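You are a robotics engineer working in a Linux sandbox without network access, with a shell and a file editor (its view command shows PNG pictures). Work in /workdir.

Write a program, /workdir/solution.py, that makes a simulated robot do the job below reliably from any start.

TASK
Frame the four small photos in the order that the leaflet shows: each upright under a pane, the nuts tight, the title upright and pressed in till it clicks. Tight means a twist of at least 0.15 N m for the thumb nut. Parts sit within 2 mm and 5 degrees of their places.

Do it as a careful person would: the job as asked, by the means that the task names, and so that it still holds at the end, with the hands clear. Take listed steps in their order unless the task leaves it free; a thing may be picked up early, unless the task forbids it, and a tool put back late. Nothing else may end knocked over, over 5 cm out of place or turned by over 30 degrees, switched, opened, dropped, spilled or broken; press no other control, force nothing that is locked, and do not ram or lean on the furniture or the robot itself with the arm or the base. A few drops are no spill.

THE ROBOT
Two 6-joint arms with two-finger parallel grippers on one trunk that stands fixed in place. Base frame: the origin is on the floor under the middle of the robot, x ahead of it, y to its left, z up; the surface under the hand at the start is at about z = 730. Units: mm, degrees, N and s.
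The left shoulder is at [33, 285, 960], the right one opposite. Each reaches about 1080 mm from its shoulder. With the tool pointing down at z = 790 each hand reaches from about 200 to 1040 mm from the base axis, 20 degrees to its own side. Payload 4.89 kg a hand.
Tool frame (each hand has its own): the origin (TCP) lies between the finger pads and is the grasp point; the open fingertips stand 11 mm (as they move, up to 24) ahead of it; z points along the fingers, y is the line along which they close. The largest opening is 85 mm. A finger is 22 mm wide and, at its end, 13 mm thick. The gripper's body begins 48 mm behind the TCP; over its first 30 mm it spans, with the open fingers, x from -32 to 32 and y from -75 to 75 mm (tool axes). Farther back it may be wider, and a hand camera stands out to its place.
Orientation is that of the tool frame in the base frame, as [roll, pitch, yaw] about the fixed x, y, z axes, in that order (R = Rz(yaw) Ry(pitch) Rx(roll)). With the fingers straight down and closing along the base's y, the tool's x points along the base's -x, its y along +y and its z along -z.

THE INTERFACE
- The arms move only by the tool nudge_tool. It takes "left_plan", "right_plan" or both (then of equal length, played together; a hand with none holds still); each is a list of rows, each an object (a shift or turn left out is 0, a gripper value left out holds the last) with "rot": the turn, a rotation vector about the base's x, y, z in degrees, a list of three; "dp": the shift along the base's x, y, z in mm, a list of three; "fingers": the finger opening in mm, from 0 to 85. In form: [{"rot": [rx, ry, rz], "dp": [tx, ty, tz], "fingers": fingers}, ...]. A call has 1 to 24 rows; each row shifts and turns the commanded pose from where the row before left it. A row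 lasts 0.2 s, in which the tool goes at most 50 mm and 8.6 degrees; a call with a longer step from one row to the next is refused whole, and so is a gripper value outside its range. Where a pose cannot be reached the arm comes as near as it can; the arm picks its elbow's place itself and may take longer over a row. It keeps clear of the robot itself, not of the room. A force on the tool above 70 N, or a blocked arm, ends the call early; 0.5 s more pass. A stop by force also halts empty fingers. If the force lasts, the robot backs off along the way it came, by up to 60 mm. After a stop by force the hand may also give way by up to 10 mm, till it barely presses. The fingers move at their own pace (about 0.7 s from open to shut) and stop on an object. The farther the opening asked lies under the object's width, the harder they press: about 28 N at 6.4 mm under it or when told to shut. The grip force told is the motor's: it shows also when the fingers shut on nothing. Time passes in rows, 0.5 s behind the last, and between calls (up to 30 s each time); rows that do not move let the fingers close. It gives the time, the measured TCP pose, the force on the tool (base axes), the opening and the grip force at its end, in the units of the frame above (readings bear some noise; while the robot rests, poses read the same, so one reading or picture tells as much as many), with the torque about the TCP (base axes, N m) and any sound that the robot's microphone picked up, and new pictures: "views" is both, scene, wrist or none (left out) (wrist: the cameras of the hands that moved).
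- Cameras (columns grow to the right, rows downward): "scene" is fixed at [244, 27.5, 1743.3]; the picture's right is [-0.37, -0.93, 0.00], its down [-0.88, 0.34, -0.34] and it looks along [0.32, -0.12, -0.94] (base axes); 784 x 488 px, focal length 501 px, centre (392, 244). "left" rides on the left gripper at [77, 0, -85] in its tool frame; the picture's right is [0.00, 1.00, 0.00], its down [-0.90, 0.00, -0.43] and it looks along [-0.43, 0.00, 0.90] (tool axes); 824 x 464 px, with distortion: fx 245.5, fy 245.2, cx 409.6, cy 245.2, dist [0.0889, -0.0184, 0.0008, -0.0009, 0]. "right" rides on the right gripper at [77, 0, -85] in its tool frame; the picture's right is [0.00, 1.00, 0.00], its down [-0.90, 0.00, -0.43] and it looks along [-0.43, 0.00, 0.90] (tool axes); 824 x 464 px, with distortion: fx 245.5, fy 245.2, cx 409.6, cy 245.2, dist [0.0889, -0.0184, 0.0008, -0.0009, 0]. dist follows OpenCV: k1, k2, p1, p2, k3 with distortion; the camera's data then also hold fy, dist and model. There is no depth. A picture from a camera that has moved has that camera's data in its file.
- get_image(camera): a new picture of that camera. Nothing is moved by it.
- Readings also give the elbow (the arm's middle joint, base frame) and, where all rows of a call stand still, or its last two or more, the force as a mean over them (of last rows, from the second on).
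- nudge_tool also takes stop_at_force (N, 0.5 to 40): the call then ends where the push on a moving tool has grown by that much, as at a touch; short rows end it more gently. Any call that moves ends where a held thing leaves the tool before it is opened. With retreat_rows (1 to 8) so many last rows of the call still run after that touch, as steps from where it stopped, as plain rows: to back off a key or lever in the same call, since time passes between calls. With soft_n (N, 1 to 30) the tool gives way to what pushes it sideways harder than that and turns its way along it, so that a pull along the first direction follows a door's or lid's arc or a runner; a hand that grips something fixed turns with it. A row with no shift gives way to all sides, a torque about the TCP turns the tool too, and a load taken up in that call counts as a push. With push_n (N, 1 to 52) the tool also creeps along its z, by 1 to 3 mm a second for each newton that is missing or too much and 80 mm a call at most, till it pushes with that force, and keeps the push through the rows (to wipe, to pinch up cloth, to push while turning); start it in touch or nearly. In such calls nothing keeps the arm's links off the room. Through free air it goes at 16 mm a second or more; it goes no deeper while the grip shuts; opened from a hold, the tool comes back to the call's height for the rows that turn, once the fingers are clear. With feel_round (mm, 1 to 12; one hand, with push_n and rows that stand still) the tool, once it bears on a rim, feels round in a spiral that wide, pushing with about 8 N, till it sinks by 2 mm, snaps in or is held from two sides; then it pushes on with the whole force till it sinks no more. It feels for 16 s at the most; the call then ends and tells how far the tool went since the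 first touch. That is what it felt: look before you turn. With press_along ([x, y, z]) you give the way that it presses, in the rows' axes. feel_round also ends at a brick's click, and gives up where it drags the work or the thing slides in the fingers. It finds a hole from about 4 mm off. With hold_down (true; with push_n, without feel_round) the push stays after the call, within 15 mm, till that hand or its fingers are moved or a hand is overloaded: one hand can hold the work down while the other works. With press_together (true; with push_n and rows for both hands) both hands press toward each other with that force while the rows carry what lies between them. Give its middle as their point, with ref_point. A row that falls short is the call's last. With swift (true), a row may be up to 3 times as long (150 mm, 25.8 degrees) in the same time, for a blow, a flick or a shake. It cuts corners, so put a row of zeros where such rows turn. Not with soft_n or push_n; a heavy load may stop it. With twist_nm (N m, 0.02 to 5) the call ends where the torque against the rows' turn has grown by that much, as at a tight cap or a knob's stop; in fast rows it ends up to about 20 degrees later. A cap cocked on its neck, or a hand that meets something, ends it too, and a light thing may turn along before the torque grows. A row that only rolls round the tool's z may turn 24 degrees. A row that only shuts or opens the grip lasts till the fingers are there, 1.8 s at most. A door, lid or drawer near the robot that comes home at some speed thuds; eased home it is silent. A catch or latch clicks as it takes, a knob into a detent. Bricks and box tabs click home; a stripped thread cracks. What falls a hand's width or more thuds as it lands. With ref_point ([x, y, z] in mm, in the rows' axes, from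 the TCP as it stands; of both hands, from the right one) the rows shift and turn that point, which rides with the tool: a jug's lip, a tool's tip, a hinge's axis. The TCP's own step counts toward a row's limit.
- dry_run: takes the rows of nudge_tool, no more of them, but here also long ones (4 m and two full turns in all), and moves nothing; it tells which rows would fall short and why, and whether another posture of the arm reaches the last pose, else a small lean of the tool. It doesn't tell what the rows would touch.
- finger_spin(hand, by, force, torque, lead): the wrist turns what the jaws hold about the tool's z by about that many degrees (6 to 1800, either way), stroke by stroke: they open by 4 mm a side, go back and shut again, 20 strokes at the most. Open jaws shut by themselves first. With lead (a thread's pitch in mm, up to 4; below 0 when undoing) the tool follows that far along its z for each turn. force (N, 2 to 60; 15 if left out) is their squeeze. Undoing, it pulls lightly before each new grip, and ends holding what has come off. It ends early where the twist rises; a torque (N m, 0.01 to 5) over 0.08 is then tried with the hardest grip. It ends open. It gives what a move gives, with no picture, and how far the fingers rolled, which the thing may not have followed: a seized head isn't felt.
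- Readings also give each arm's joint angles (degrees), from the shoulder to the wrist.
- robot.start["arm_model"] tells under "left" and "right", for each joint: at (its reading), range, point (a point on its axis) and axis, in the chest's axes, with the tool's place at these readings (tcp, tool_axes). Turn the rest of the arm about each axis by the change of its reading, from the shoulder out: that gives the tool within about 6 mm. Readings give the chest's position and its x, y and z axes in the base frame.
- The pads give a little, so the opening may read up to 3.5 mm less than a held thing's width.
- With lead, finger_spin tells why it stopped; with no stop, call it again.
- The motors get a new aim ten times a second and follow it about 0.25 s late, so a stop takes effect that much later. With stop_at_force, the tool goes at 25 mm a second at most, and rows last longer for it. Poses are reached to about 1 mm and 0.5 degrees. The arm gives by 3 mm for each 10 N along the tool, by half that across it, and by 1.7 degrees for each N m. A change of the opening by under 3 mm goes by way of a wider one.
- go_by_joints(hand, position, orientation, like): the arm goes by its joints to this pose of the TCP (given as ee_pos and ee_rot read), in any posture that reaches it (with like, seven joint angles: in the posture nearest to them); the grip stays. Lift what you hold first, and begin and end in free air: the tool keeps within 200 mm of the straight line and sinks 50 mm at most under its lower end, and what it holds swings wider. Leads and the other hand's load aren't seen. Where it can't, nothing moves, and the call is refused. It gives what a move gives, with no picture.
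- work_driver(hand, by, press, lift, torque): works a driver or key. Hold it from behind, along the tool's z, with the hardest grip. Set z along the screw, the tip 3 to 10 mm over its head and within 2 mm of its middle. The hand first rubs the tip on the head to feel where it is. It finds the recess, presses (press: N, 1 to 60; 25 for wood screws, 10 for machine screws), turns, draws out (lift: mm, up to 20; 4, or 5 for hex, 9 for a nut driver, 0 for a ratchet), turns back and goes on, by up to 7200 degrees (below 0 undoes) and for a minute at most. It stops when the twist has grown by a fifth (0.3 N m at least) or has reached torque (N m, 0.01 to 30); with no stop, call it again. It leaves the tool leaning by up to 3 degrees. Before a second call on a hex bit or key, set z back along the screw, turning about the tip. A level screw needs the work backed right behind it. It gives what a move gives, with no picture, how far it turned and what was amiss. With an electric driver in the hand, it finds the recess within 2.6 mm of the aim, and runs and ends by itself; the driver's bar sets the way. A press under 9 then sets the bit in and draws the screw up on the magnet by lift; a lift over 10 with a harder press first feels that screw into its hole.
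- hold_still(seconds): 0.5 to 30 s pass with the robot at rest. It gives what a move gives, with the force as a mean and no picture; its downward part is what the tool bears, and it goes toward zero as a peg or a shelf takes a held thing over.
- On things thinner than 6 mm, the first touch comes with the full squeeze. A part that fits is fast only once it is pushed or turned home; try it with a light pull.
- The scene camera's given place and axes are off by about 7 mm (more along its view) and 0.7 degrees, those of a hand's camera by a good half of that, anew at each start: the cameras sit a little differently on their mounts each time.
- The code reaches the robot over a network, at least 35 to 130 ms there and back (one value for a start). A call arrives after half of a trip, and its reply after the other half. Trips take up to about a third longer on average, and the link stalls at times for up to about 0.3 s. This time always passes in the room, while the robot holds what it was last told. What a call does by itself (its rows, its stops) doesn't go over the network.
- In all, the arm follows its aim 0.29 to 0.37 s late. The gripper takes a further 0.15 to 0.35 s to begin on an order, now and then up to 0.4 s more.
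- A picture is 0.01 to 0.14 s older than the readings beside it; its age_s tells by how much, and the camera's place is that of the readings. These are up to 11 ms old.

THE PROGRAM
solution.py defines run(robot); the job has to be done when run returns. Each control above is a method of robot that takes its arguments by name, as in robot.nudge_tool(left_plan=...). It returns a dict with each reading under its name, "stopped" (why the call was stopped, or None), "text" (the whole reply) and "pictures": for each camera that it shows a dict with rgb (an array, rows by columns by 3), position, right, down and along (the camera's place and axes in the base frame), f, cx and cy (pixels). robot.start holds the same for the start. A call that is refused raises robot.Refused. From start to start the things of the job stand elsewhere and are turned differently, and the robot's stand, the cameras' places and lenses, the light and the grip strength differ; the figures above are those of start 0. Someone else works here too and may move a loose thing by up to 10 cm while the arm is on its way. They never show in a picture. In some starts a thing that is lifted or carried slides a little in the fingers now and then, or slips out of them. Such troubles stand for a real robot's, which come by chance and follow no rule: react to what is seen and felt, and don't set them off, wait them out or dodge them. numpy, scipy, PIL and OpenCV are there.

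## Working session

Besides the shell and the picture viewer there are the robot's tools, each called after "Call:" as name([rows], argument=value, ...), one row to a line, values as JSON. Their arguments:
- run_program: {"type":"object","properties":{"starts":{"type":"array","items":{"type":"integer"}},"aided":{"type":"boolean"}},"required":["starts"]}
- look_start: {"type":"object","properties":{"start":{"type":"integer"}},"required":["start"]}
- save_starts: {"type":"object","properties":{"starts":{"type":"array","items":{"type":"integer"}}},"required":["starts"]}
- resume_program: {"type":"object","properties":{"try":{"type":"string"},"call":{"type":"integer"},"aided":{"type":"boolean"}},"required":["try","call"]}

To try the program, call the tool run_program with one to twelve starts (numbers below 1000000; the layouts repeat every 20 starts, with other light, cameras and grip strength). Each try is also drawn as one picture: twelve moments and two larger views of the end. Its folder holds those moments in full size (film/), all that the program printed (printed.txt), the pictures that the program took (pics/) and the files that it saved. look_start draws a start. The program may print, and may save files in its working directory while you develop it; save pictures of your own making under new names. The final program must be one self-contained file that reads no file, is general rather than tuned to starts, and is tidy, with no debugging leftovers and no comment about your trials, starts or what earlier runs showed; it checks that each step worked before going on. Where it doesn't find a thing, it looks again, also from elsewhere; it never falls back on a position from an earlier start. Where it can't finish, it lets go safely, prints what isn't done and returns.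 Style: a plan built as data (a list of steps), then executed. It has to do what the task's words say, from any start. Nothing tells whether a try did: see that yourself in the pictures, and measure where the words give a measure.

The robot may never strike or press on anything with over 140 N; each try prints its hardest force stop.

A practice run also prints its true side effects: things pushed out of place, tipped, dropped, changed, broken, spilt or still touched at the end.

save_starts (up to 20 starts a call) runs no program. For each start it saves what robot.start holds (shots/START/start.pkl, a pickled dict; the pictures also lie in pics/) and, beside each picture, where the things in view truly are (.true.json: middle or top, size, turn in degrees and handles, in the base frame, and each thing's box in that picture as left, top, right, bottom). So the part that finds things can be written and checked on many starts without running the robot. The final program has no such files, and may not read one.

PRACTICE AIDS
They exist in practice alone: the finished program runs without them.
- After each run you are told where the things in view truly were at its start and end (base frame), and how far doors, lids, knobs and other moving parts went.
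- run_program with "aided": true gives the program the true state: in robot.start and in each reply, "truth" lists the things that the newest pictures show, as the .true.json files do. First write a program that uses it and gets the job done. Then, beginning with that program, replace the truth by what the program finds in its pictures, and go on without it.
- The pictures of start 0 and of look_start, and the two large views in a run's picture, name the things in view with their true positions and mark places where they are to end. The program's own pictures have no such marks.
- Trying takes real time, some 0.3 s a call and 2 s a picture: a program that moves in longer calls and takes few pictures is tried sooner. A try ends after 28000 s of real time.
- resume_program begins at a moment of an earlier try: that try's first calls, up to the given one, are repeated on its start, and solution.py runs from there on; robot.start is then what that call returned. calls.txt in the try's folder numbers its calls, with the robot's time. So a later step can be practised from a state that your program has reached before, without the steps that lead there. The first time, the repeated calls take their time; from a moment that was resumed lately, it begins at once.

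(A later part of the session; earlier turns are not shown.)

```bash
cd /workdir/dev; cat mk.sh; wc -l see.py act.py hooks.py; cat see.py
```

```text
#!/bin/bash
# usage: mk.sh final | mk.sh dev QUICK "SKIPLIST" CAP TRIES CHAOS MAXDROP
cd /workdir/dev
if [ "$1" = final ]; then cat see.py act.py > ../solution.py
else (cat see.py act.py; echo; echo "QUICK = ${2:-0}; SKIP = [${3}]; CAP = ${4:-1200}; DEV_TRIES = ${5:-4}; CHAOS = ${6:-0}; MAXDROP = ${7:-2}; KINDS = '${8:-photo pane front nut title}'"; cat hooks.py) > ../solution.py; fi
python -c "import sys; sys.path.insert(0,'/workdir'); import solution"
  461 see.py
  986 act.py
  117 hooks.py
 1564 total
"""Frames four photos: photos, panes, front, thumb nuts and title, in the leaflet's order."""
import re
from collections import namedtuple
from contextlib import suppress
from itertools import product

import cv2
import numpy as np
from numpy.linalg import inv, norm
from scipy.ndimage import gaussian_filter1d
from scipy.spatial.transform import Rotation

# ---------------------------------------------------------------- the kit and the robot
# A part's frame has its origin in the part's middle, x toward the top of the picture,
# y to the picture's left and z out of the face. Lengths are mm, angles degrees.

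SIZE = {'back': (130, 320, 18), 'front': (130, 320, 10), 'photo': (72, 50, 4),
        'pane': (72, 50, 4), 'title': (16, 70, 12), 'nut': (22, 22, 10)}
POCKETS = [(7, 108), (7, 36), (7, -36), (7, -108)]
POCKET = (72.8, 50.8)
CHANNEL = (7, 0), (28, 300)
WINDOW = (64, 42)
STUDS = [(53, 148), (-53, -148), (-53, 148), (53, -148)]
SLOT = (-46, 0)
LABEL = (-49, 0), (11, 60.5)
SEASON_LABEL = 30.5, (13.8, 42)

# What a part shows from above, as rectangles (middle, size, height) of which the later lie over the earlier.
RELIEF = {kind: [((0, 0), size[:2], size[2] / 2)] for kind, size in SIZE.items()}
RELIEF['back'] += [*[(p, POCKET, 1) for p in POCKETS], (*CHANNEL, -4), *[(s, (7, 7), 28) for s in STUDS]]
RELIEF['front'] += [*[(p, WINDOW, -99) for p in POCKETS], (SLOT, SIZE['title'][:2], 0)]

# The parts board with the rests that are fixed to it, and its middle as seen from the front that lies on it.
TRAY_SIZE = (350, 800)
TRAY_RELIEF = [((0, 0), (9999, 9999), -9), ((0, 0), TRAY_SIZE, 0), *[((-95, y), (124, 10), 10) for y in (72, -72)],
               *[((x, y), (52, 32), 10) for x in (0, -110) for y in (335, 240, -240, -335)]]
TRAY_FROM_FRONT = (95, 0, -15)

TIP = ([0, 20, 28.3, 40.2, 50.3, 60.4, 70.4, 85.3], [24.1, 24.2, 23.6, 22.3, 20.9, 18.9, 16.4, 11.0])


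# ---------------------------------------------------------------- poses

def turn(*rotvec):
    return Rotation.from_rotvec(np.ravel(rotvec), degrees=True).as_matrix()


def pose(p=(0, 0, 0), R=np.eye(3)):
    T = np.eye(4)
    T[:3, :3], T[:3, 3] = R, p
    return T


def flat(x, y, z, yaw=0.0):
    cos, sin = np.cos(np.radians(yaw)), np.sin(np.radians(yaw))
    return pose((x, y, z), [(cos, -sin, 0), (sin, cos, 0), (0, 0, 1)])


def carry(T, points):
    return np.asarray(points, float) @ T[:3, :3].T + T[:3, 3]


def shifted(T, change):
    """T moved by change[:3] and turned about its own origin by change[3:], in the outer axes."""
    return pose(T[:3, 3] + change[:3], turn(change[3:]) @ T[:3, :3])


def yaw_of(T):
    return np.degrees(np.arctan2(T[1, 0] - T[0, 1], T[0, 0] + T[1, 1]))


def tilt_of(T):
    return np.degrees(np.arccos(np.clip(T[2, 2], -1, 1)))


def wrap(angle, period=360):
    return (angle + period / 2) % period - period / 2


def raised(T, height):
    return pose(T[:3, 3] + (0, 0, height), T[:3, :3])


def levelled(T):
    return flat(*T[:3, 3], yaw_of(T))


def apart(A, B):
    return norm(A[:2, 3] - B[:2, 3])


def inside(points, middle, size):
    return (np.abs(points[..., :2] - middle) < np.divide(size[:2], 2)).all(-1)


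def heights(points, T, relief):
    """The height over each point of a relief that lies at T."""
    local = carry(inv(levelled(T)), points)
    z = np.full(local.shape[:-1], -99.0)
    for middle, size, top in relief:
        z[inside(local, middle, size)] = top
    return T[2, 3] + z


def tip(opening):
    """How far the fingertips stand ahead of the TCP."""
    return float(np.interp(opening, *TIP))


# A hand's pose is that of its tool turned over, so that a hand with no tilt points straight down.
TURNED_OVER = pose(R=turn(0, 180, 0))
HALF_TURN = flat(0, 0, 0, 180)
MOUNT = pose((77, 0, -85), Rotation.from_euler('zy', [90, -25.5], degrees=True).as_matrix())


# ---------------------------------------------------------------- pictures

class View:
    """A picture with its camera's pose and a mask of what the hand leaves free."""

    def __init__(self, picture, tool, mount, opening):
        self.rgb = np.asarray(picture['rgb'], np.float32)
        self.focal = np.array([picture['f'], picture.get('fy', picture['f'])])
        self.centre = np.array([picture['cx'], picture['cy']]) - 0.5
        self.dist = picture.get('dist', np.zeros(5))
        self.free = np.zeros(self.rgb.shape[:2], np.uint8)
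        self.free[4:-4, 4:-4] = 1
        self.tool, self.camera = tool, tool @ mount
        self.hide_hand(opening)
        self.candidates = {}

    def project(self, points):
        q = (points - self.camera[:3, 3]) @ self.camera[:3, :3]
        x, y = (np.clip(q[..., i] / np.maximum(q[..., 2], 1.0), -m, m) for i, m in ((0, 1.7), (1, 1.1)))
        k1, k2, p1, p2, _ = self.dist
        r2 = x * x + y * y
        gain = 1 + k1 * r2 + k2 * r2 * r2
        return np.stack([x * gain + 2 * p1 * x * y + p2 * (r2 + 2 * x * x),
                         y * gain + 2 * p2 * x * y + p1 * (r2 + 2 * y * y)], -1) * self.focal + self.centre

    def hide(self, corners):
        hull = cv2.convexHull(self.project(corners).round().astype(np.int32))
        cv2.fillConvexPoly(self.free, hull, 0)

    def hide_part(self, kind, T):
        half = np.array(SIZE[kind]) / 2 + 2
        self.hide(carry(T, [half * (x, y, z) for x in (-1, 1) for y in (-1, 1) for z in (-1, 1)]))

    def hide_edges(self, kind, T):
        """Hides a part's edges, and the upper walls under them."""
        top = SIZE[kind][2] / 2
        for (middle, size, _), axis, side in product(RELIEF[kind], (0, 1), (1, -1)):
            spans = [(-size[0] / 2, size[0] / 2), (-size[1] / 2, size[1] / 2), (top - 4, top)]
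            spans[axis] = np.add(side * size[axis] / 2, (-1.2, 0.8) if side > 0 else (-0.8, 1.2))
            self.hide(carry(T, np.add(list(product(*spans)), (*middle, 0))))

    def hide_hand(self, opening):
        a, t = opening / 2, tip(opening)
        finger = 12.5, [(a - 1, t + 1), (a + 9, t + 1), (a + 15, t - 12), (a + 15, t - 45), (a - 1, t - 45)]
        links = 20, [(a + 1, t - 42), (a + 30, t - 44), (a + 34, t - 65), (70, -50), (76, -70), (a / 3, -70)]
        body = 36, [(0, -62), (30, -62), (30, -75), (0, -75)]
        for half, outline in finger, links, body:
            for side in 1, -1:
                self.hide(carry(self.tool, [(x, side * y, z) for x in (-half, half) for y, z in outline]))

    def sample(self, uv):
        uv = uv.astype(np.float32)
        return cv2.remap(self.rgb, uv[..., 0], uv[..., 1], cv2.INTER_LINEAR, borderMode=cv2.BORDER_REPLICATE)

    def shows(self, uv):
        u, v = (np.clip(uv[..., i].round().astype(int), 0, self.free.shape[1 - i] - 1) for i in (0, 1))
        return self.free[v, u] > 0

    def rectify(self, T, half, step):
        """The plane z = 0 of frame T, rows along x and columns along y, and where it is seen."""
        x, y = (np.arange(-round(h / step), round(h / step) + 1) * step for h in half)
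        grid = np.stack([*np.meshgrid(x, y, indexing='ij'), np.zeros((len(x), len(y)))], -1)
        uv = self.project(carry(T, grid))
        return self.sample(uv), self.shows(uv)


# ---------------------------------------------------------------- edge models
# An edge sample is a row: point, outward normal, tangent, and the cue that is higher inside.
# A cue is a mix of lightness, blue and red.

BRIGHT, DARK, BLUE, YELLOW, BROWN = range(5)
CUES = np.array([(1, 0, 0), (-1, 0, 0), (-0.5, 5, -2), (0, -2, 0), (-1, 2, 3)], float)


def rim(centre, size, z, cue, eye=None, depth=0, hole=False):
    """Samples round a rectangle. Where the eye sees a side wall, the outline is that wall's foot."""
    rows = []
    for axis, sign in (0, 1), (0, -1), (1, 1), (1, -1):
        n, t = np.eye(3)[axis] * sign, np.eye(3)[1 - axis]
        middle = np.array([*centre, z]) + n * size[axis] / 2
        n = -n if hole else n
        if eye is not None and (eye - middle) @ n > 0:
            if not depth:
                continue
            middle[2] -= depth
        span = size[1 - axis] / 2 - 3
        for s in np.linspace(-span, span, max(3, int(span / (2 if span < 40 else 4)))):
            rows.append([*(middle + t * s), *n, *t, cue])
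    return rows


def nut_outline(eye):
    rows, face = [], 5 * np.sign(eye[2])
    for a in np.radians(np.arange(0, 360, 12)):
        n, t = np.array([np.cos(a), np.sin(a), 0]), np.array([-np.sin(a), np.cos(a), 0])
        radius, z = (10.4, -face) if (eye - 11 * n) @ n > 0 else (10.8, face)
        rows.append([*(radius * n + (0, 0, 0.9 * z)), *(n + (0, 0, z / 5)) / 2 ** 0.5, *t * 0.4, YELLOW])
        if len(rows) % 3 == 0 and abs(eye[2]) > 0.4 * norm(eye):
            rows.append([*(3.2 * n + (0, 0, face)), *n, *t * 0.2, DARK])
    for side in 1, -1:
        a = np.arctan2(eye[1], eye[0]) + side * np.arccos(11 / max(11, np.hypot(*eye[:2])))
        n = np.array([np.cos(a), np.sin(a), 0])
        if abs(eye[2]) < 0.9 * norm(eye):
            rows += [[*(11 * n + (0, 0, z)), *n, 0, 0, 0.5, YELLOW] for z in (-2, 2)]
    return rows


def pocket_marks(eye, layers):
    """The edges that each pocket shows: of its label, of its photo, or, with a pane in it, of its mouth."""
    rows = []
    for pocket, count in zip(POCKETS, layers):
        label = rim((SEASON_LABEL[0], pocket[1]), SEASON_LABEL[1], 1, BRIGHT)
        marks = np.array(rim(pocket, SIZE['photo'][:2], 1 + 4 * count, BRIGHT) if count else label)
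        if eye is not None and count < 2:
            beside = marks[:, :3] + marks[:, 3:6] * (0.2 if count else 1.5)
            mouth = beside + (eye - beside) * (9 - beside[:, 2:]) / (eye[2] - beside[:, 2:])
            hidden = ~inside(mouth, pocket, POCKET)
            marks[hidden, 2] = 9
            marks = marks[~hidden | (count > 0)]
        rows += marks[marks[:, 0] > CHANNEL[0][0] + CHANNEL[1][0] / 2 + 2].tolist()
    return rows


def outline(part, eye=None):
    """The edges of a part as seen from a point given in the part's frame."""
    *size, height = SIZE[part.kind]
    top = height / 2
    if part.kind == 'nut':
        rows = nut_outline(eye)
    elif part.kind == 'title':
        rows = rim((0, 0), (13.3, 66.8), top, BRIGHT)
    elif part.kind == 'photo':
        rows = rim((0, 0), size, top, BRIGHT, eye, 1.5)
    elif part.kind == 'pane':
        rows = rim((0, 0), size, top, BLUE, eye, 3)
    elif part.kind == 'front':
        rows = rim((0, 0), size, top, BRIGHT, eye)
        rows += [row for pocket in POCKETS for row in rim(pocket, WINDOW, top, BRIGHT, eye, hole=True)]
    else:
        rows = rim((0, 0), size, top, BROWN, eye, height)[::1 if eye is None else 2]
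        rows += rim(*LABEL, top, BRIGHT) + pocket_marks(eye, part.layers)
    return np.array(rows)


Edges = namedtuple('Edges', 'points uv across strength count')


def find_edges(view, part, T, reach):
    """Searches across each model edge, up to reach pixels, for the strongest step of its cue."""
    edges = outline(part, carry(inv(T), view.camera[:3, 3]))
    points, cue = edges[:, :3], edges[:, 9].astype(int)
    uv = view.project(carry(T, points))
    along = view.project(carry(T, points + edges[:, 6:9])) - uv
    out = view.project(carry(T, points + 0.1 * edges[:, 3:6])) - uv
    normal = along[:, ::-1] * (1, -1) / (norm(along, axis=1, keepdims=True) + 1e-9)
    normal *= np.sign((out * normal).sum(1, keepdims=True))
    s = np.arange(-reach - 3, reach + 3.1, 0.5)
    line = uv[:, None] + normal[:, None] * s[:, None]
    rgb = np.mean([view.sample(line + k * along[:, None]) for k in (-1.5, -0.5, 0.5, 1.5)], 0)
    seen = view.shows(line[:, len(s) // 2 + np.array([-4, 0, 4])]).all(1)
    outside = rgb[:, -4:].mean(1, keepdims=True) + 1
    light, warm = rgb.mean(-1), rgb[..., :2].mean(-1)
    blue = rgb[..., 2] - warm * outside[..., 2] / outside[..., :2].mean(-1)
    red = rgb[..., 0] - rgb[..., 1] * outside[..., 0] / outside[..., 1]
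    signal = (np.stack([light, blue, red], -1) * CUES[cue][:, None]).sum(-1)
    step = -2 * gaussian_filter1d(signal, 1.6, axis=1, order=1) / (light.mean(1, keepdims=True) + 10)
    step *= view.shows(line)
    k = (step[:, 6:-6] * (1 - 0.3 * (s[6:-6] / reach) ** 2)).argmax(1) + 6
    a, b, c = (step[np.arange(len(k)), k + d] for d in (-1, 0, 1))
    offset = s[k] + 0.5 * np.clip((a - c) / np.minimum(2 * (a - 2 * b + c), -1e-6), -1, 1)
    strength = np.clip(b / 0.06 - 0.3, 0, 1) * (b >= 0.95 * np.maximum(a, c))
    return Edges(points[seen], (uv + normal * offset[:, None])[seen], normal[seen], strength[seen], len(edges))


def misfit(view, T, edges):
    return ((view.project(carry(T, edges.points)) - edges.uv) * edges.across).sum(1)


def minimise(residuals, weights, x, freedom, tolerance):
    """Robust Gauss-Newton steps; freedom is how far each unknown may be expected to stray from zero."""
    for _ in range(3):
        r = residuals(x)
        J = np.stack([(residuals(x + 0.02 * e) - r) / 0.02 for e in np.eye(len(x))], 1)
        change = np.zeros(len(x))
        for _ in range(3):
            w = weights / (1 + ((r + J @ change) / tolerance) ** 2)
            stiffness = 1 / np.square(freedom)
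            change = -np.linalg.solve(J.T @ (J * w[:, None]) + np.diag(stiffness), J.T @ (w * r) + stiffness * x)
        x = x + change
    return x


LYING = (50, 50, 0.01, 0.01, 0.01, 50)
LEVEL = (50, 50, 30, 0.01, 0.01, 50)
ANYHOW = (50, 50, 30, 30, 30, 50)


def fit(views, part, guess, freedom=LYING, reaches=(8, 4, 2.5)):
    """Fits a part's edges to pictures. Gives its pose, the share of the seen edges that agree
    with it, and the share of its edges that are in sight."""
    x = np.zeros(6)
    for reach in reaches:
        found = [find_edges(v, part, shifted(guess, x), reach) for v in views]
        weights = np.concatenate([edges.strength for edges in found])
        if len(weights) < 8:
            return guess, 0.0, 0.0

        def residuals(x):
            T = shifted(guess, x)
            return np.concatenate([misfit(v, T, edges) for v, edges in zip(views, found)])

        x = minimise(residuals, weights, x, freedom, reach / 4)
    agreement = np.mean(weights / (1 + residuals(x) ** 4))
    return shifted(guess, x), agreement, len(weights) / sum(edges.count for edges in found)


def fit_nut(views, nut, guess):
    """Fits a nut that may lie flat, lean on an edge or stand on its rim."""
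    leans = [(0, 0)] + [(40, a) for a in range(0, 360, 45)] + [(90, a) for a in range(0, 180, 30)]
    starts = [pose(guess[:3, 3], turn(0, 0, way) @ turn(0, lean, 0)) for lean, way in leans]
    fits = [fit(views, nut, T, (8, 8, 5, 25, 25, 25), (7, 4, 2.5, 2)) for T in starts]
    T, agreement, in_sight = max(fits, key=lambda f: f[1])
    axis = T[:3, 2] * np.sign(T[2, 2])
    lean, way = np.degrees([np.arccos(min(axis[2], 1)), np.arctan2(axis[1], axis[0])])
    return pose(T[:3, 3], turn(0, 0, way) @ turn(0, lean, 0)), agreement, in_sight


def calibrate(views, front, guess, height_doubt):
    """The camera's pose on the hand and the front's pose, from several views of the front."""
    x, seen = np.zeros(10), []

    def unpack(x):
        return shifted(MOUNT, x[:6]), shifted(guess, np.r_[x[6:9], 0, 0, x[9]])

    def residuals(x):
        mount, T = unpack(x)
        for view in views:
            view.camera = view.tool @ mount
        return np.concatenate([misfit(v, T, edges) for v, edges in zip(views, seen)])

    for view in views:
        own = fit([view], front, guess, LEVEL, (14, 8, 4))[0]
        own = fit([view], front, own, ANYHOW, (4, 2.5))[0]
        seen.append(find_edges(view, front, own, 2.5))
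    weights = np.concatenate([edges.strength for edges in seen])
    for tolerance in 10, 3, 1, 0.4:
        x = minimise(residuals, weights, x, (20, 20, 20, 2, 2, 2, 99, 99, height_doubt, 99), tolerance)
    agreement = np.mean(weights / (1 + residuals(x) ** 4))
    return *unpack(x), agreement


# ---------------------------------------------------------------- telling parts apart
# The leaflet's photos from left to right, each as nine bands from its foot to its top:
# lightness, red over green, and yellow over blue.

PHOTOS = {
    'spring photo': [[-41, -34, -29, -26, -21, -3, 57, 57, 42],
                     [59, 27, -9, -21, -26, -21, 1, -1, -9],
                     [23, 22, 19, 19, 18, -10, -25, -29, -34]],
    'summer photo': [[-7, 4, -33, -30, 8, 23, 18, 16, -2],
                     [23, -6, -41, -42, 14, 23, 18, 9, 1],
                     [22, -1, -25, -26, 9, 16, 10, 3, -5]],
    'fall photo': [[-36, -32, -25, -15, -9, 4, 15, 45, 49],
                   [18, 24, 17, 17, 17, -3, -17, -30, -39],
                   [14, 16, 16, 19, 19, -5, -19, -27, -34]],
    'winter photo': [[4, 5, 11, -15, -25, 3, 14, 11, -5],
                     [0, -1, -1, -4, -7, 1, 6, 3, -1],
                     [2, 1, 1, 0, -4, -1, 4, 2, -2]]}

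LETTERING = [' #####                   ####                               ',
             ' ###                    ##  #                               ',
             ' ###    #         ###   ###     #   #    #    #   ###   ##  ',
             ' ##### ###### ## ####    #### ###### ## ### ########## #### ',
             ' ###  ## ####  # ##        ######### ## ###### ## #  # #### ',
             ' ###  ## #### ## ##     ##  ####  ## #### #### ## # #### ## ',
             ' ###   ###  ########    #####  ### #### ###  ### ########## ']


def photo_likeness(view, T, name):
    rgb, seen = view.rectify(T @ pose((0, 0, 2)), (27, 18), 1.0)
    if seen.mean(1).min() < 0.3:
        return 0.0
    rows = (rgb * seen[..., None]).sum(1) / seen.sum(1, keepdims=True)
    r, g, b = np.log(rows[:54].reshape(9, 6, 3).mean(1) + 5).T
    bands = np.array([(r + g + b) / 3, 2 * (r - g), (r + g) / 2 - b])
    bands -= bands.mean(1, keepdims=True)
    wanted = np.array(PHOTOS[name]) / 100
    size = norm(wanted)
    return float((bands * wanted).sum() / (size * max(norm(bands), 0.5 * size)))


def title_likeness(view, T):
    face = view.rectify(T @ pose((0, 0, 6)), (5.5, 32), 0.5)[0][::-1, ::-1, :2].mean(-1)
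    ink = cv2.GaussianBlur(cv2.dilate(face, np.ones((5, 5))), (0, 0), 2) - face
    ink /= cv2.blur(ink, (21, 23)) + 1
    letters = np.pad(np.array([[c == '#' for c in row] for row in LETTERING], np.float32), ((1, 1), (0, 0)))
    letters = cv2.GaussianBlur(cv2.resize(letters, None, fx=2, fy=2), (0, 0), 1)
    ink, letters = (a - a.mean(1, keepdims=True) * 0.5 for a in (ink, letters))
    return float(cv2.matchTemplate(ink, letters, cv2.TM_CCOEFF_NORMED).max())


def yellowness(rgb):
    return np.log((rgb[..., :2].mean(-1) + 8) / (rgb[..., 2] + 8))


def candidates(view, part, middle, half):
    """Rough poses of things with the part's outline that lie level at about the height of middle."""
    kind = part.kind
    step = 4.0 if kind in ('front', 'back') else 2.0
    rgb, seen = view.rectify(pose(np.add(middle, (0, 0, SIZE[kind][2] / 2))), half, step / 2)
    rgb = cv2.GaussianBlur(rgb, (0, 0), 1)[::2, ::2]
    seen = cv2.erode(seen[::2, ::2].astype(np.uint8), np.ones((3, 3)))
    if kind == 'nut':
        yellow = yellowness(rgb)
        ground = cv2.medianBlur(np.clip(yellow * 100 + 80, 0, 255).astype(np.uint8), 23) / 100 - 0.8
        brass = np.clip(yellow - ground, 0, 0.4) * (rgb[..., 0] > rgb[..., 1]) / 0.4
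        best = cv2.GaussianBlur(brass, (0, 0), 2.5) * seen
        yaws = np.zeros_like(best)
    else:
        r, g, b = np.log(rgb + 10).transpose(2, 0, 1)
        slopes = [complex_slope(c) for c in ((r + g + b) / 3, 3 * (r - b), 3 * (r - g))]
        field = sum(s * s for s in slopes) / (sum(abs(s) ** 2 for s in slopes) + 0.07 ** 2) * seen
        edges = outline(part)
        angles = np.arange(0, 360, 3) if step > 2 else np.arange(0, 180, 6)
        scores = np.array([outline_score(field, carry(flat(0, 0, 0, a), edges[:, :3]) / step,
                                         carry(flat(0, 0, 0, a), edges[:, 3:6])) for a in angles])
        best, yaws = scores.max(0), angles[scores.argmax(0)]
    peaks = np.argwhere((best >= cv2.dilate(best, np.ones((9, 9)))) & (best > 0.25))
    peaks = sorted(peaks, key=lambda p: -best[tuple(p)])[:12]
    corner = np.array(middle[:2]) - np.round(np.divide(half, step / 2)) * step / 2
    return [(flat(*(corner + p * step), middle[2], yaws[tuple(p)]), best[tuple(p)]) for p in peaks]


def complex_slope(channel):
    rows, columns = np.gradient(channel)
    return rows + 1j * columns


def outline_score(field, points, normals):
    """How well the edge directions in field follow an outline, for each place of its middle."""
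    radius = int(np.abs(points[:, :2]).max()) + 2
    kernel = np.zeros((2 * radius + 1,) * 2, complex)
    np.add.at(kernel, tuple(np.round(points[:, :2]).astype(int).T + radius), (normals[:, 0] + 1j * normals[:, 1]) ** 2)
    parts = [cv2.filter2D(f(field).astype(np.float32), -1, f(kernel).astype(np.float32),
                          borderType=cv2.BORDER_CONSTANT) for f in (np.real, np.imag)]
    return (parts[0] + parts[1]) / len(points)
```

```bash
cd /workdir/dev; sed -n 1,500p act.py
```

```text
# ---------------------------------------------------------------- an arm

GIVE = 0.5  # mm by which the commanded pose lies under the hand for each newton of push


class Mishap(Exception):
    """A step went otherwise than planned and has to be taken again."""


class Arm:
    def __init__(self, robot, name):
        self.robot, self.name = robot, name
        self.side = 1 if name == 'left' else -1
        self.axis = np.array([60, 420 * self.side])
        self.mount = MOUNT
        self.part = self.held = self.grasp = None
        self.clicked = False
        self.read(robot.start)
        self.take_aim()

    def read(self, reply):
        R = Rotation.from_euler('xyz', reply[self.name + '_ee_rot'], degrees=True).as_matrix()
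        self.hand = pose(reply[self.name + '_ee_pos'], R) @ TURNED_OVER
        self.opening = reply[self.name + '_width']
        self.clicked |= bool(re.search('snap|click', str(reply.get('heard'))))
        return reply.get('stopped')

    def take_aim(self):
        """The commanded pose is not told: it is tracked as aim, a running mean of the poses reached."""
        self.aim, self.arrivals = self.hand.copy(), 1

    def nudge(self, rows, **options):
        try:
            return self.read(self.robot.nudge_tool(**{self.name + '_plan': rows}, **options))
        except self.robot.Refused as refusal:
            raise Mishap(str(refusal)) from refusal

    def look(self):
        picture = self.robot.get_image(camera=self.name)['pictures'][self.name]
        return View(picture, self.hand @ TURNED_OVER, self.mount, self.opening)

    def joints(self, hand):
        """The angles of the first and the last joint at a pose."""
        x, y = hand[:2, 3] - self.axis
        first = np.degrees(np.arctan2(-self.side * y, x) - np.arcsin(134 / max(np.hypot(x, y), 134)))
        return first, wrap(first + self.side * yaw_of(hand))

    def spare_reach(self, hand):
        wrist = hand @ pose((0, 0, 242))
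        heading = np.radians(-self.side * self.joints(wrist)[0])
        outward = np.array([np.cos(heading), np.sin(heading)])
        lean = np.arctan2(hand[:2, 2] @ outward, hand[2, 2])
        span = np.sqrt(max(817 ** 2 - (wrist[2, 3] + 100 * np.sin(lean) - 960) ** 2, 0))
        return span + 100 * np.cos(lean) - (wrist[:2, 3] - self.axis) @ outward

    def reaches(self, hand):
        return self.spare_reach(raised(hand, 40)) > 3 and abs(self.joints(hand)[1]) < 168

    def nearest(self, hand):
        """The pose drawn in, if need be, to where the arm reaches it."""
        inward = self.axis - hand[:2, 3]
        pull = max(0, 5 - self.spare_reach(hand)) * inward / norm(inward)
        first, last = self.joints(pose(hand[:3, 3] + (*pull, 0), hand[:3, :3]))
        return shifted(hand, np.r_[pull, 0, 0, 0, self.side * (np.clip(last, -170, 170) - last)])

    def rows_to(self, goal, pace):
        """Rows along a straight line that turn the way that keeps the last joint within its range."""
        ends = []
        for T in self.aim, goal:
            first, last = self.joints(T)
            lean = Rotation.from_matrix(T[:3, :3] @ turn(0, 0, -yaw_of(T))).as_rotvec(degrees=True)
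            ends.append(np.r_[T[:3, 3], lean[:2], self.side * (last - first)])
        change = ends[1] - ends[0]
        count = int(max(norm(change[:3]) / pace, norm(change[3:]) / 8)) + 1
        turns = [turn(*v[3:5], 0) @ turn(0, 0, v[5]) for v in np.linspace(*ends, count + 1)]
        return [{'dp': (change[:3] / count).tolist(),
                 'rot': Rotation.from_matrix(b @ a.T).as_rotvec(degrees=True).tolist()}
                for a, b in zip(turns, turns[1:])]

    def move(self, goal, pace=40, guard=None, opening=None):
        """Goes straight to goal. With a guard it stops at a touch of that force, and tells whether it did."""
        rows = self.rows_to(goal, pace) + ([] if guard else [{'dp': [0, 0, 0]}])
        if opening is not None:
            rows[0]['fingers'] = opening
        options = {'stop_at_force': guard} if guard else {}
        for first in range(0, len(rows), 24):
            stopped = self.nudge(rows[first:first + 24], **options)
            if stopped and guard and 'as was asked' in stopped:
                line = goal[:3, 3] - self.aim[:3, 3]
                gone = line * ((self.hand - self.aim)[:3, 3] @ line) / (line @ line)
                self.aim = pose(self.aim[:3, 3] + gone, goal[:3, :3])
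                return True
            if stopped:
                self.take_aim()
                raise Mishap(stopped)
        miss = (self.hand - goal)[:3, 3]
        if norm(miss) > 8:
            self.take_aim()
            raise Mishap('the arm fell short')
        self.arrivals += 1
        self.aim = pose(goal[:3, 3] + miss * (0 if guard else max(1 / self.arrivals, 0.2)), goal[:3, :3])
        return False

    def settle(self, goal, yaw_slack):
        """Goes to goal and takes up the play in the wrist. Gives the aim that holds the hand there."""
        aim = goal
        for _ in range(5):
            self.move(aim)
            error = Rotation.from_matrix(goal[:3, :3] @ self.hand[:3, :3].T).as_rotvec(degrees=True)
            if abs(error[2]) < yaw_slack and norm(error[:2]) < 0.7:
                break
            aim = shifted(aim, np.r_[0, 0, 0, error])
        return pose(goal[:3, 3], self.aim[:3, :3])

    def fingers(self, opening):
        self.nudge([{'fingers': opening}])

    def push(self, force, feel=None):
        """Presses down with a force, feeling round for the way in if asked to."""
        stopped = self.nudge([{'dp': [0, 0, 0]}] * 3, push_n=force, **({'feel_round': feel} if feel else {}))
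        self.take_aim()
        self.aim[2, 3] -= 0 if stopped else GIVE * force

    def spin(self, degrees, torque):
        """Screws on what is between the fingers. Gives why it stopped, if it did, and the thread's advance."""
        reply = self.robot.finger_spin(hand=self.name, by=degrees, lead=THREAD_PITCH, torque=torque)
        stopped = self.read(reply)
        self.take_aim()
        return stopped, reply.get('fingers rolled', 0) / 360 * THREAD_PITCH

    def drag(self, shift, force):
        """Slides the fingertips level while they press down."""
        count = int(norm(shift) / 2) + 1
        self.nudge([{'dp': (shift / count).tolist()}] * count, push_n=force)
        self.take_aim()


# ---------------------------------------------------------------- parts and grips

# Where a part may be gripped: the place in its frame, the hand's turn, and its width there.
# It is mounted from the first of its grips; the others serve where it is hemmed in.
Grip = namedtuple('Grip', 'x y yaw width')
CARD_GRIPS = [Grip(x, 0, 0, 50) for x in (0, 12, -12, 24, -24)] + [Grip(0, y, 90, 72) for y in (0, 13, -13)]
GRIPS = {'photo': CARD_GRIPS, 'pane': CARD_GRIPS, 'front': [Grip(0, 0, 0, 30)], 'back': [Grip(-14, 0, 0, 21)],
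         'title': [Grip(0, y, 90, 16) for y in (0, 20, -20)] + [Grip(0, 0, 0, 70)], 'nut': [Grip(0, 0, 0, 22)]}

# How far the fingertips should, and must at least, reach down a part's sides.
DEPTH = {'photo': (7, 2.5), 'pane': (4.5, 2.5), 'front': (8, 5), 'back': (6, 3), 'title': (4.5, 3), 'nut': (8, 4.5)}

SPARE_OPENINGS = (11, 5)
PITCH_RANGE = (-22, 35)
HAND_CORNERS = np.array([(x, y, z) for x, z, half in ((32, 48, 75), (-32, 48, 75), (-95, 70, 65), (68, 95, 55))
                         for y in np.linspace(-half, half, 7)])

# A way to take a part up: the hand's pose, the width gripped, the opening before that,
# and whether the part can be mounted from it.
Grasp = namedtuple('Grasp', 'hand width opening direct cost')
Step = namedtuple('Step', 'action part base place')

THREAD_PITCH, THREAD_LENGTH = 1.0, 5.7
TIGHT = 0.15
TRIES = 10


class Part:
    """What is known of a part. Once mounted, it goes where its base goes."""

    def __init__(self, name):
        self.name = name
        self.kind = next(kind for kind in SIZE if kind in name)
        self.height = SIZE[self.kind][2]
        self.base = self.place = self.own_pose = self.felt_at = None
        self.lost = self.stale = True
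        self.mounted = self.threaded = False
        self.layers = [0] * len(POCKETS)
        self.false_leads, self.failed_hands = [], []

    @property
    def goal(self):
        return self.base.pose @ self.place

    @property
    def pose(self):
        return self.goal if self.mounted else self.own_pose

    @pose.setter
    def pose(self, T):
        if self.mounted:
            self.base.pose = T @ inv(self.place)
        else:
            self.own_pose = T

    def mount(self):
        self.mounted, self.lost = True, False
        if self.kind in ('photo', 'pane'):
            self.base.layers[POCKETS.index(tuple(self.place[:2, 3]))] += 1

    def half_height(self, T):
        x, y, z = np.abs(T[2, :3]) * SIZE[self.kind] / 2
        return z + (np.hypot(x, y) if self.kind == 'nut' else x + y)

    def hold(self, grip, pitch=0):
        """The hand's pose as seen from the place of a grip."""
        return pose(R=turn(0, pitch, 0)) @ pose((0, 0, tip(grip.width) - DEPTH[self.kind][0] + self.height / 2))

    def turns(self):
        return range(0, 360, 15 if self.kind == 'nut' else 180)

    def alike(self, T):
        """The poses that are as good as T."""
        return [T @ flat(0, 0, 0, a) for a in self.turns()] if self.kind in ('nut', 'pane') else [T]


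def grid(xs, ys, z=0):
    return np.array([(x, y, z) for x in xs for y in ys], float)


def footprint(part, margin=0):
    """Points, in a part's frame, all over its underside."""
    points = grid(*(np.linspace(-0.5, 0.5, 25) * (side + 2 * margin) for side in SIZE[part.kind][:2]), -part.height / 2)
    return points[norm(points[:, :2], axis=1) < 11 + margin] if part.kind == 'nut' else points


def fingertips(width, opening, margin):
    """Points, in the hand's frame, over all that the fingertips sweep as they close on a width."""
    across = np.linspace(width / 2 - 1, opening / 2 + 13 + margin, 6)
    return grid(np.linspace(-11 - margin, 11 + margin, 7), np.r_[across, -across], -tip(width))


def pitch_of(x, z):
    """The angle of a direction about the line on which the fingers close, from -100 to 260 degrees."""
    return wrap(np.degrees(np.arctan2(x, z)) - 80) + 80


def release_pitch(pitch):
    """The hand's lean in setting down a part held at this pitch: as near flat as may be or,
    if the part is upside down, on its edge, from where the next grip rights it."""
    if 110 < pitch < 162:
        return pitch - 102
    return np.clip(pitch if pitch <= 110 else pitch - 180, *PITCH_RANGE)


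def pitch_cost(pitch):
    """Leaning the hand is awkward, the more so toward the side of its camera."""
    return pitch ** 2 / (50 if pitch > 0 else 20)


# ---------------------------------------------------------------- the job

class Job:
    def __init__(self, robot, plan):
        self.arms = [Arm(robot, 'left'), Arm(robot, 'right')]
        self.parts = {step.part: Part(step.part) for step in plan if step.part}
        for step in plan:
            if step.base:
                self.parts[step.part].base, self.parts[step.part].place = self.parts[step.base], pose(step.place)
        self.front, self.back = self.parts['front'], self.parts['back']
        self.tray = flat(650, 0, 740)

    # ------------------------------------------------------------ getting about

    def clear_height(self, arm):
        """The hand's height at which its fingers and its load pass over the studs."""
        below = 25
        if arm.part is not None:
            load = arm.aim @ arm.held
            below = max(below, arm.aim[2, 3] - load[2, 3] + arm.part.half_height(load))
        return self.tray[2, 3] + 46 + below

    def rise(self, arm, opening=None):
        lift = self.clear_height(arm) - arm.aim[2, 3]
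        if lift > 3:
            arm.move(arm.nearest(raised(arm.aim, lift)), pace=20)
        if opening is not None and abs(arm.opening - opening) > 3:
            arm.fingers(opening)

    def park(self, arm):
        home = flat(450, 520 * arm.side, 1000)
        if apart(arm.aim, home) > 20:
            self.rise(arm)
            arm.move(arm.nearest(raised(arm.aim, max(0, 900 - arm.aim[2, 3]))))
            arm.move(home)

    def travel(self, arm, hand, opening=None):
        """Takes the hand over everything to above a pose, with the other arm out of the way."""
        self.park(self.arms[arm is self.arms[0]])
        self.rise(arm)
        arm.move(arm.nearest(raised(hand, max(0, self.clear_height(arm) - hand[2, 3]))), opening=opening)

    def nearer_arm(self, T):
        return max(self.arms, key=lambda arm: arm.spare_reach(levelled(T)))

    def overlook(self, arm, x, y, yaw=0, height=240):
        """A wide view of the place x, y on the parts board."""
        self.travel(arm, self.tray @ flat(min(x + 20, 200), y, height, yaw), opening=85)
        return arm.look()

    def ground(self, points, but):
        """The height of whatever is known to lie under each point, one part aside."""
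        layers = [heights(points, self.tray, TRAY_RELIEF)]
        for part in self.parts.values():
            T = part.pose
            if part is not but and not part.lost and inside(points, T[:2, 3], [norm(SIZE[part.kind])] * 2).any():
                layers.append(heights(points, raised(T, part.half_height(T) - part.height / 2), RELIEF[part.kind]))
        return np.max(layers, 0)

    def headroom(self, T, points, but):
        """How far points given in the frame T keep above the ground."""
        points = carry(T, points)
        return (points[:, 2] - self.ground(points, but)).min()

    # ------------------------------------------------------------ finding things

    def unclutter(self, view, part):
        """Hides what would pass for the part: any edges for a faint pane, the title's brass for a nut."""
        for other in self.parts.values():
            if other is part or other.lost:
                continue
            if part.kind == 'pane' and not other.mounted:
                view.hide_edges(other.kind, other.pose)
            if part.kind == 'nut' and other.kind == 'title':
                view.hide_part(other.kind, other.pose)
        return view

    def sightings(self, views, part, leans=((0, 0),)):
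        """Where pictures of one place may show a part, as pairs of a rating and a pose."""
        found, tried = [], []
        height = self.tray[2, 3] + part.height / 2 + (10 if part.kind in ('photo', 'pane', 'front') else 0)
        for view in views:
            if part.kind not in view.candidates:
                view.candidates[part.kind] = candidates(view, part, (*view.tool[:2, 3], height), (230, 300))
            for rough, score in view.candidates[part.kind]:
                if part.kind in ('nut', 'title'):
                    rough = self.landed(view, part, rough)
                if any(apart(rough, T) < 5 and abs(wrap(yaw_of(rough) - yaw_of(T))) < 7 for T in tried):
                    continue
                tried.append(rough)
                for lean in leans:
                    T = rough @ pose(R=turn(*lean, 0))
                    T, quality = (rough, score) if part.kind == 'nut' else self.appraise(views, part, T)
                    if quality > 0.55 and self.plausible(view, part, T):
                        astray = max(0, *(np.abs(carry(inv(self.tray), T[:3, 3])[:2]) - np.divide(TRAY_SIZE, 2) - 20))
                        astray += 0 if part.pose is None else apart(T, part.pose) / 5
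                        found.append((quality - astray / 200, T))
        return found

    def landed(self, view, part, T):
        """T slid along the line of sight to where the part would rest on what lies there."""
        eye = view.camera[:3, 3]
        line = eye + np.outer(np.linspace(0.7, 1.2, 120), T[:3, 3] - eye)
        return pose(line[np.argmax(line[:, 2] - part.height / 2 < self.ground(line, part))], T[:3, :3])

    def appraise(self, views, part, rough):
        """Fits a part to a rough pose, either way round, and rates the likeness from 0 to 1."""
        tilt = 12 if len(views) > 1 and part.kind != 'back' else 0.01
        T, agreement, in_sight = fit(views, part, rough, (20, 20, 5, tilt, tilt, 9))
        if agreement < 0.5:
            return T, 0.0
        T, likeness = self.upright(views, part, T)
        if part.kind == 'title':
            likeness = 0.75 + 0.25 * likeness
        return T, agreement * min(1, in_sight / (0.4 if part.kind == 'pane' else 0.7)) * likeness

    def upright(self, views, part, T):
        """The pose turned to match the part's face, and how well the face matches."""
        if part.kind == 'pane':
            loose = [name for name in PHOTOS if not self.parts[name].mounted]
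            return T, float(all(photo_likeness(views[-1], U, name) < 0.8 for name in loose for U in (T, T @ HALF_TURN)))
        if part.kind == 'photo':
            rates = [(max(photo_likeness(v, U, part.name) for v in views) - 0.7) / 0.17 for U in (T, T @ HALF_TURN)]
        elif part.kind == 'title':
            rates = [max(title_likeness(v, U) for v in views) / 0.75 for U in (T, T @ HALF_TURN)]
        else:
            return T, 1.0
        return T if rates[0] >= rates[1] else T @ HALF_TURN, min(1, max(rates))

    def plausible(self, view, part, T):
        """Not a drawing on the leaflet, not a thing of another job, and not a part known already."""
        x, y, _ = carry(inv(self.tray), T[:3, 3])
        if part is not self.front and not (-260 < x < 330 and abs(y) < TRAY_SIZE[1] / 2 + 100):
            return False
        if part.kind == 'pane' and T[2, 3] < self.ground(T[None, :3, 3], part)[0] - 9:
            return False
        if part is not self.front and x > TRAY_SIZE[0] / 2 + 20:
            around = view.rectify(T, np.array(SIZE[part.kind][:2]) / 2 + 15, 2.0)[0]
            if np.median(yellowness(around)) < np.median(yellowness(view.rgb[:280:8, ::8])) - 0.15:
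                return False
        for other in self.parts.values():
            if other is part or other.lost or other.kind in ('front', 'back'):
                continue
            covered = inside(carry(inv(other.pose), T[:3, 3]), 0, SIZE[other.kind])
            if covered and part.pose is None and not other.mounted:
                return False
            if other.kind == part.kind and apart(T, other.pose) < 15 and (part.kind == 'nut' or not other.mounted):
                return False
        return sum(apart(T, lead) < 12 for lead in part.false_leads + part.failed_hands[1:]) < 2

    def search(self, part):
        """Looks for a part round its last place, and then all over the table."""
        spots = [(x, y, 240) for y in (0, 250, -250) for x in (-50, 190)]
        if part.pose is not None:
            x, y, _ = carry(inv(self.tray), part.pose[:3, 3])
            spots.sort(key=lambda s: np.hypot(s[0] - x, s[1] - y))
            spots = [(x, y, 140)] * (part.kind not in ('front', 'back')) + [(x, y, 240)] + spots
        for yaw in 0, 40:
            for x, y, height in spots:
                arm = self.nearer_arm(self.tray @ flat(x, y, 0))
                views = [self.unclutter(self.overlook(arm, x, y + side, yaw, height), part) for side in (-40, 40)]
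                found = self.sightings(views, part)
                if not found and part.kind in ('photo', 'pane', 'title'):
                    found = self.sightings(views, part, ((30, 0), (-30, 0), (0, 22), (0, -22)))
                if found or part.felt_at is not None:
                    part.pose = max(found, key=lambda f: f[0])[1] if found else part.felt_at
                    part.lost = False
                    return
            part.false_leads, part.failed_hands = [], part.failed_hands[-1:]
        raise Mishap(f'the {part.name} is nowhere to be seen')

    def inspect(self, arm, part, yaw):
        """Measures a part from close by, in two views. Tells whether it is there."""
        if part.pose is part.felt_at:
            return True
        big = part.kind in ('front', 'back')
        above = flat(*part.pose[:3, 3], yaw)
        aside = np.sign(carry(inv(above), (*arm.axis, 0))[1])
        hidden = self.headroom(above, np.linspace((-11, 0, 3), (-77, 0, 140), 40), part) < 0
        ahead, views = 77 if hidden else 0, []
        for offset in [(15, 40 * aside, 130), (15, 0, 100)] if big else [(ahead + 5, 50 * aside, 80), (ahead, 0, 55)]:
            self.travel(arm, above @ pose(offset), opening=85)
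            views.append(self.unclutter(arm.look(), part))
        if part.kind == 'nut':
            near = [T for T, score in candidates(views[1], part, part.pose[:3, 3], (40, 40))
                    if score > 0.5 and apart(T, part.pose) < 16]
            T, agreement, in_sight = fit_nut(views, part, near[0] if near else part.pose)
        else:
            fits = [fit(views, part, raised(part.pose, dz), LEVEL if part is self.back else ANYHOW, (12, 7, 4, 2.5))
                    for dz in (0, -8, 8)]
            T, agreement, in_sight = max(fits, key=lambda f: f[1])
        T, likeness = self.upright(views, part, T)
        if agreement < (0.55 if part.kind in ('photo', 'pane') else 0.62) or in_sight < 0.35 or likeness < 0.6:
            part.false_leads.append(part.pose)
            part.lost = True
            return False
        if part.kind == 'nut' and tilt_of(T) > 75:
            way = np.degrees(np.arctan2(T[1, 2], T[0, 2]))
            T = flat(*T[:3, 3], wrap(way, 180) + 180) @ pose(R=turn(0, 90, 0))
        T = self.grounded(views, part, T)
        part.pose = T @ TURNED_OVER if part.kind == 'nut' and T[:3, 2] @ part.pose[:3, 2] < -0.3 else T
        return True

    def grounded(self, views, part, T):
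        """A part that lies nearly level at the height of its support is fitted as lying on it."""
        if tilt_of(T) > {'nut': 10, 'front': 1.5}.get(part.kind, 4):
            return T
        z = self.ground(carry(T, footprint(part, -3)), part).max() + part.height / 2
        if part.mounted or part is self.back:
            z = part.goal[2, 3] if part.mounted else self.tray[2, 3] + part.height / 2
        z = z if abs(z - T[2, 3]) < 3 else T[2, 3]
        return fit(views, part, flat(*T[:2, 3], z, yaw_of(T)), LYING, (4, 2.5))[0]

    def locate(self, part):
        for _ in range(6):
            if part.lost:
                self.search(part)
            if self.inspect(self.nearer_arm(part.pose), part, 0):
                part.stale = False
                return
        raise Mishap(f'the {part.name} could not be made out')

    def track(self, view, base):
        """Follows small shifts of the back or the front in a close view; after a large one it counts as lost."""
        T, agreement, _ = fit([view], base, base.pose)
        spot = pose(carry(inv(T), view.tool[:3, 3]) * (1, 1, 0))
        shift = (T @ spot - base.pose @ spot)[:3, 3]
        if agreement < 0.4 or norm(shift) > 4 or abs(wrap(yaw_of(T) - yaw_of(base.pose))) > 1.5:
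            base.lost = True
        elif agreement > 0.55:
            base.pose = shifted(base.pose, np.r_[shift * min(1, 0.4 + norm(shift) / 3), 0, 0, 0])

    # ------------------------------------------------------------ the survey

    def learn_camera(self, arm):
        """Works out how the arm's camera sits on its hand, from views of the front."""
        s, front = arm.side, self.front
        F = flat(*front.pose[:3, 3])
        self.travel(arm, F @ flat(50, 230 * s, 225), opening=85)
        views = [arm.look()]
        for offset, yaw, lean in (((-20, 70 * s, 128), 0, (0, 0)), ((0, 0, 120), 70 * s, (0, 10)),
                                  ((5, -80 * s, 106), -20 * s, (15 * s, 15)), ((0, 0, 120), -110 * s, (0, 10))):
            self.travel(arm, F @ flat(*offset, yaw) @ pose(R=turn(*lean, 0)))
            views.append(arm.look())
        first = arm is self.arms[0]
        mount, T, agreement = calibrate(views, front, levelled(front.pose), 99 if first else 0.1)
        if agreement < 0.8:
            front.lost = True
            raise Mishap('the views of the front do not agree')
        if first:
            top = self.feel_height(arm, raised(T, 5))
```

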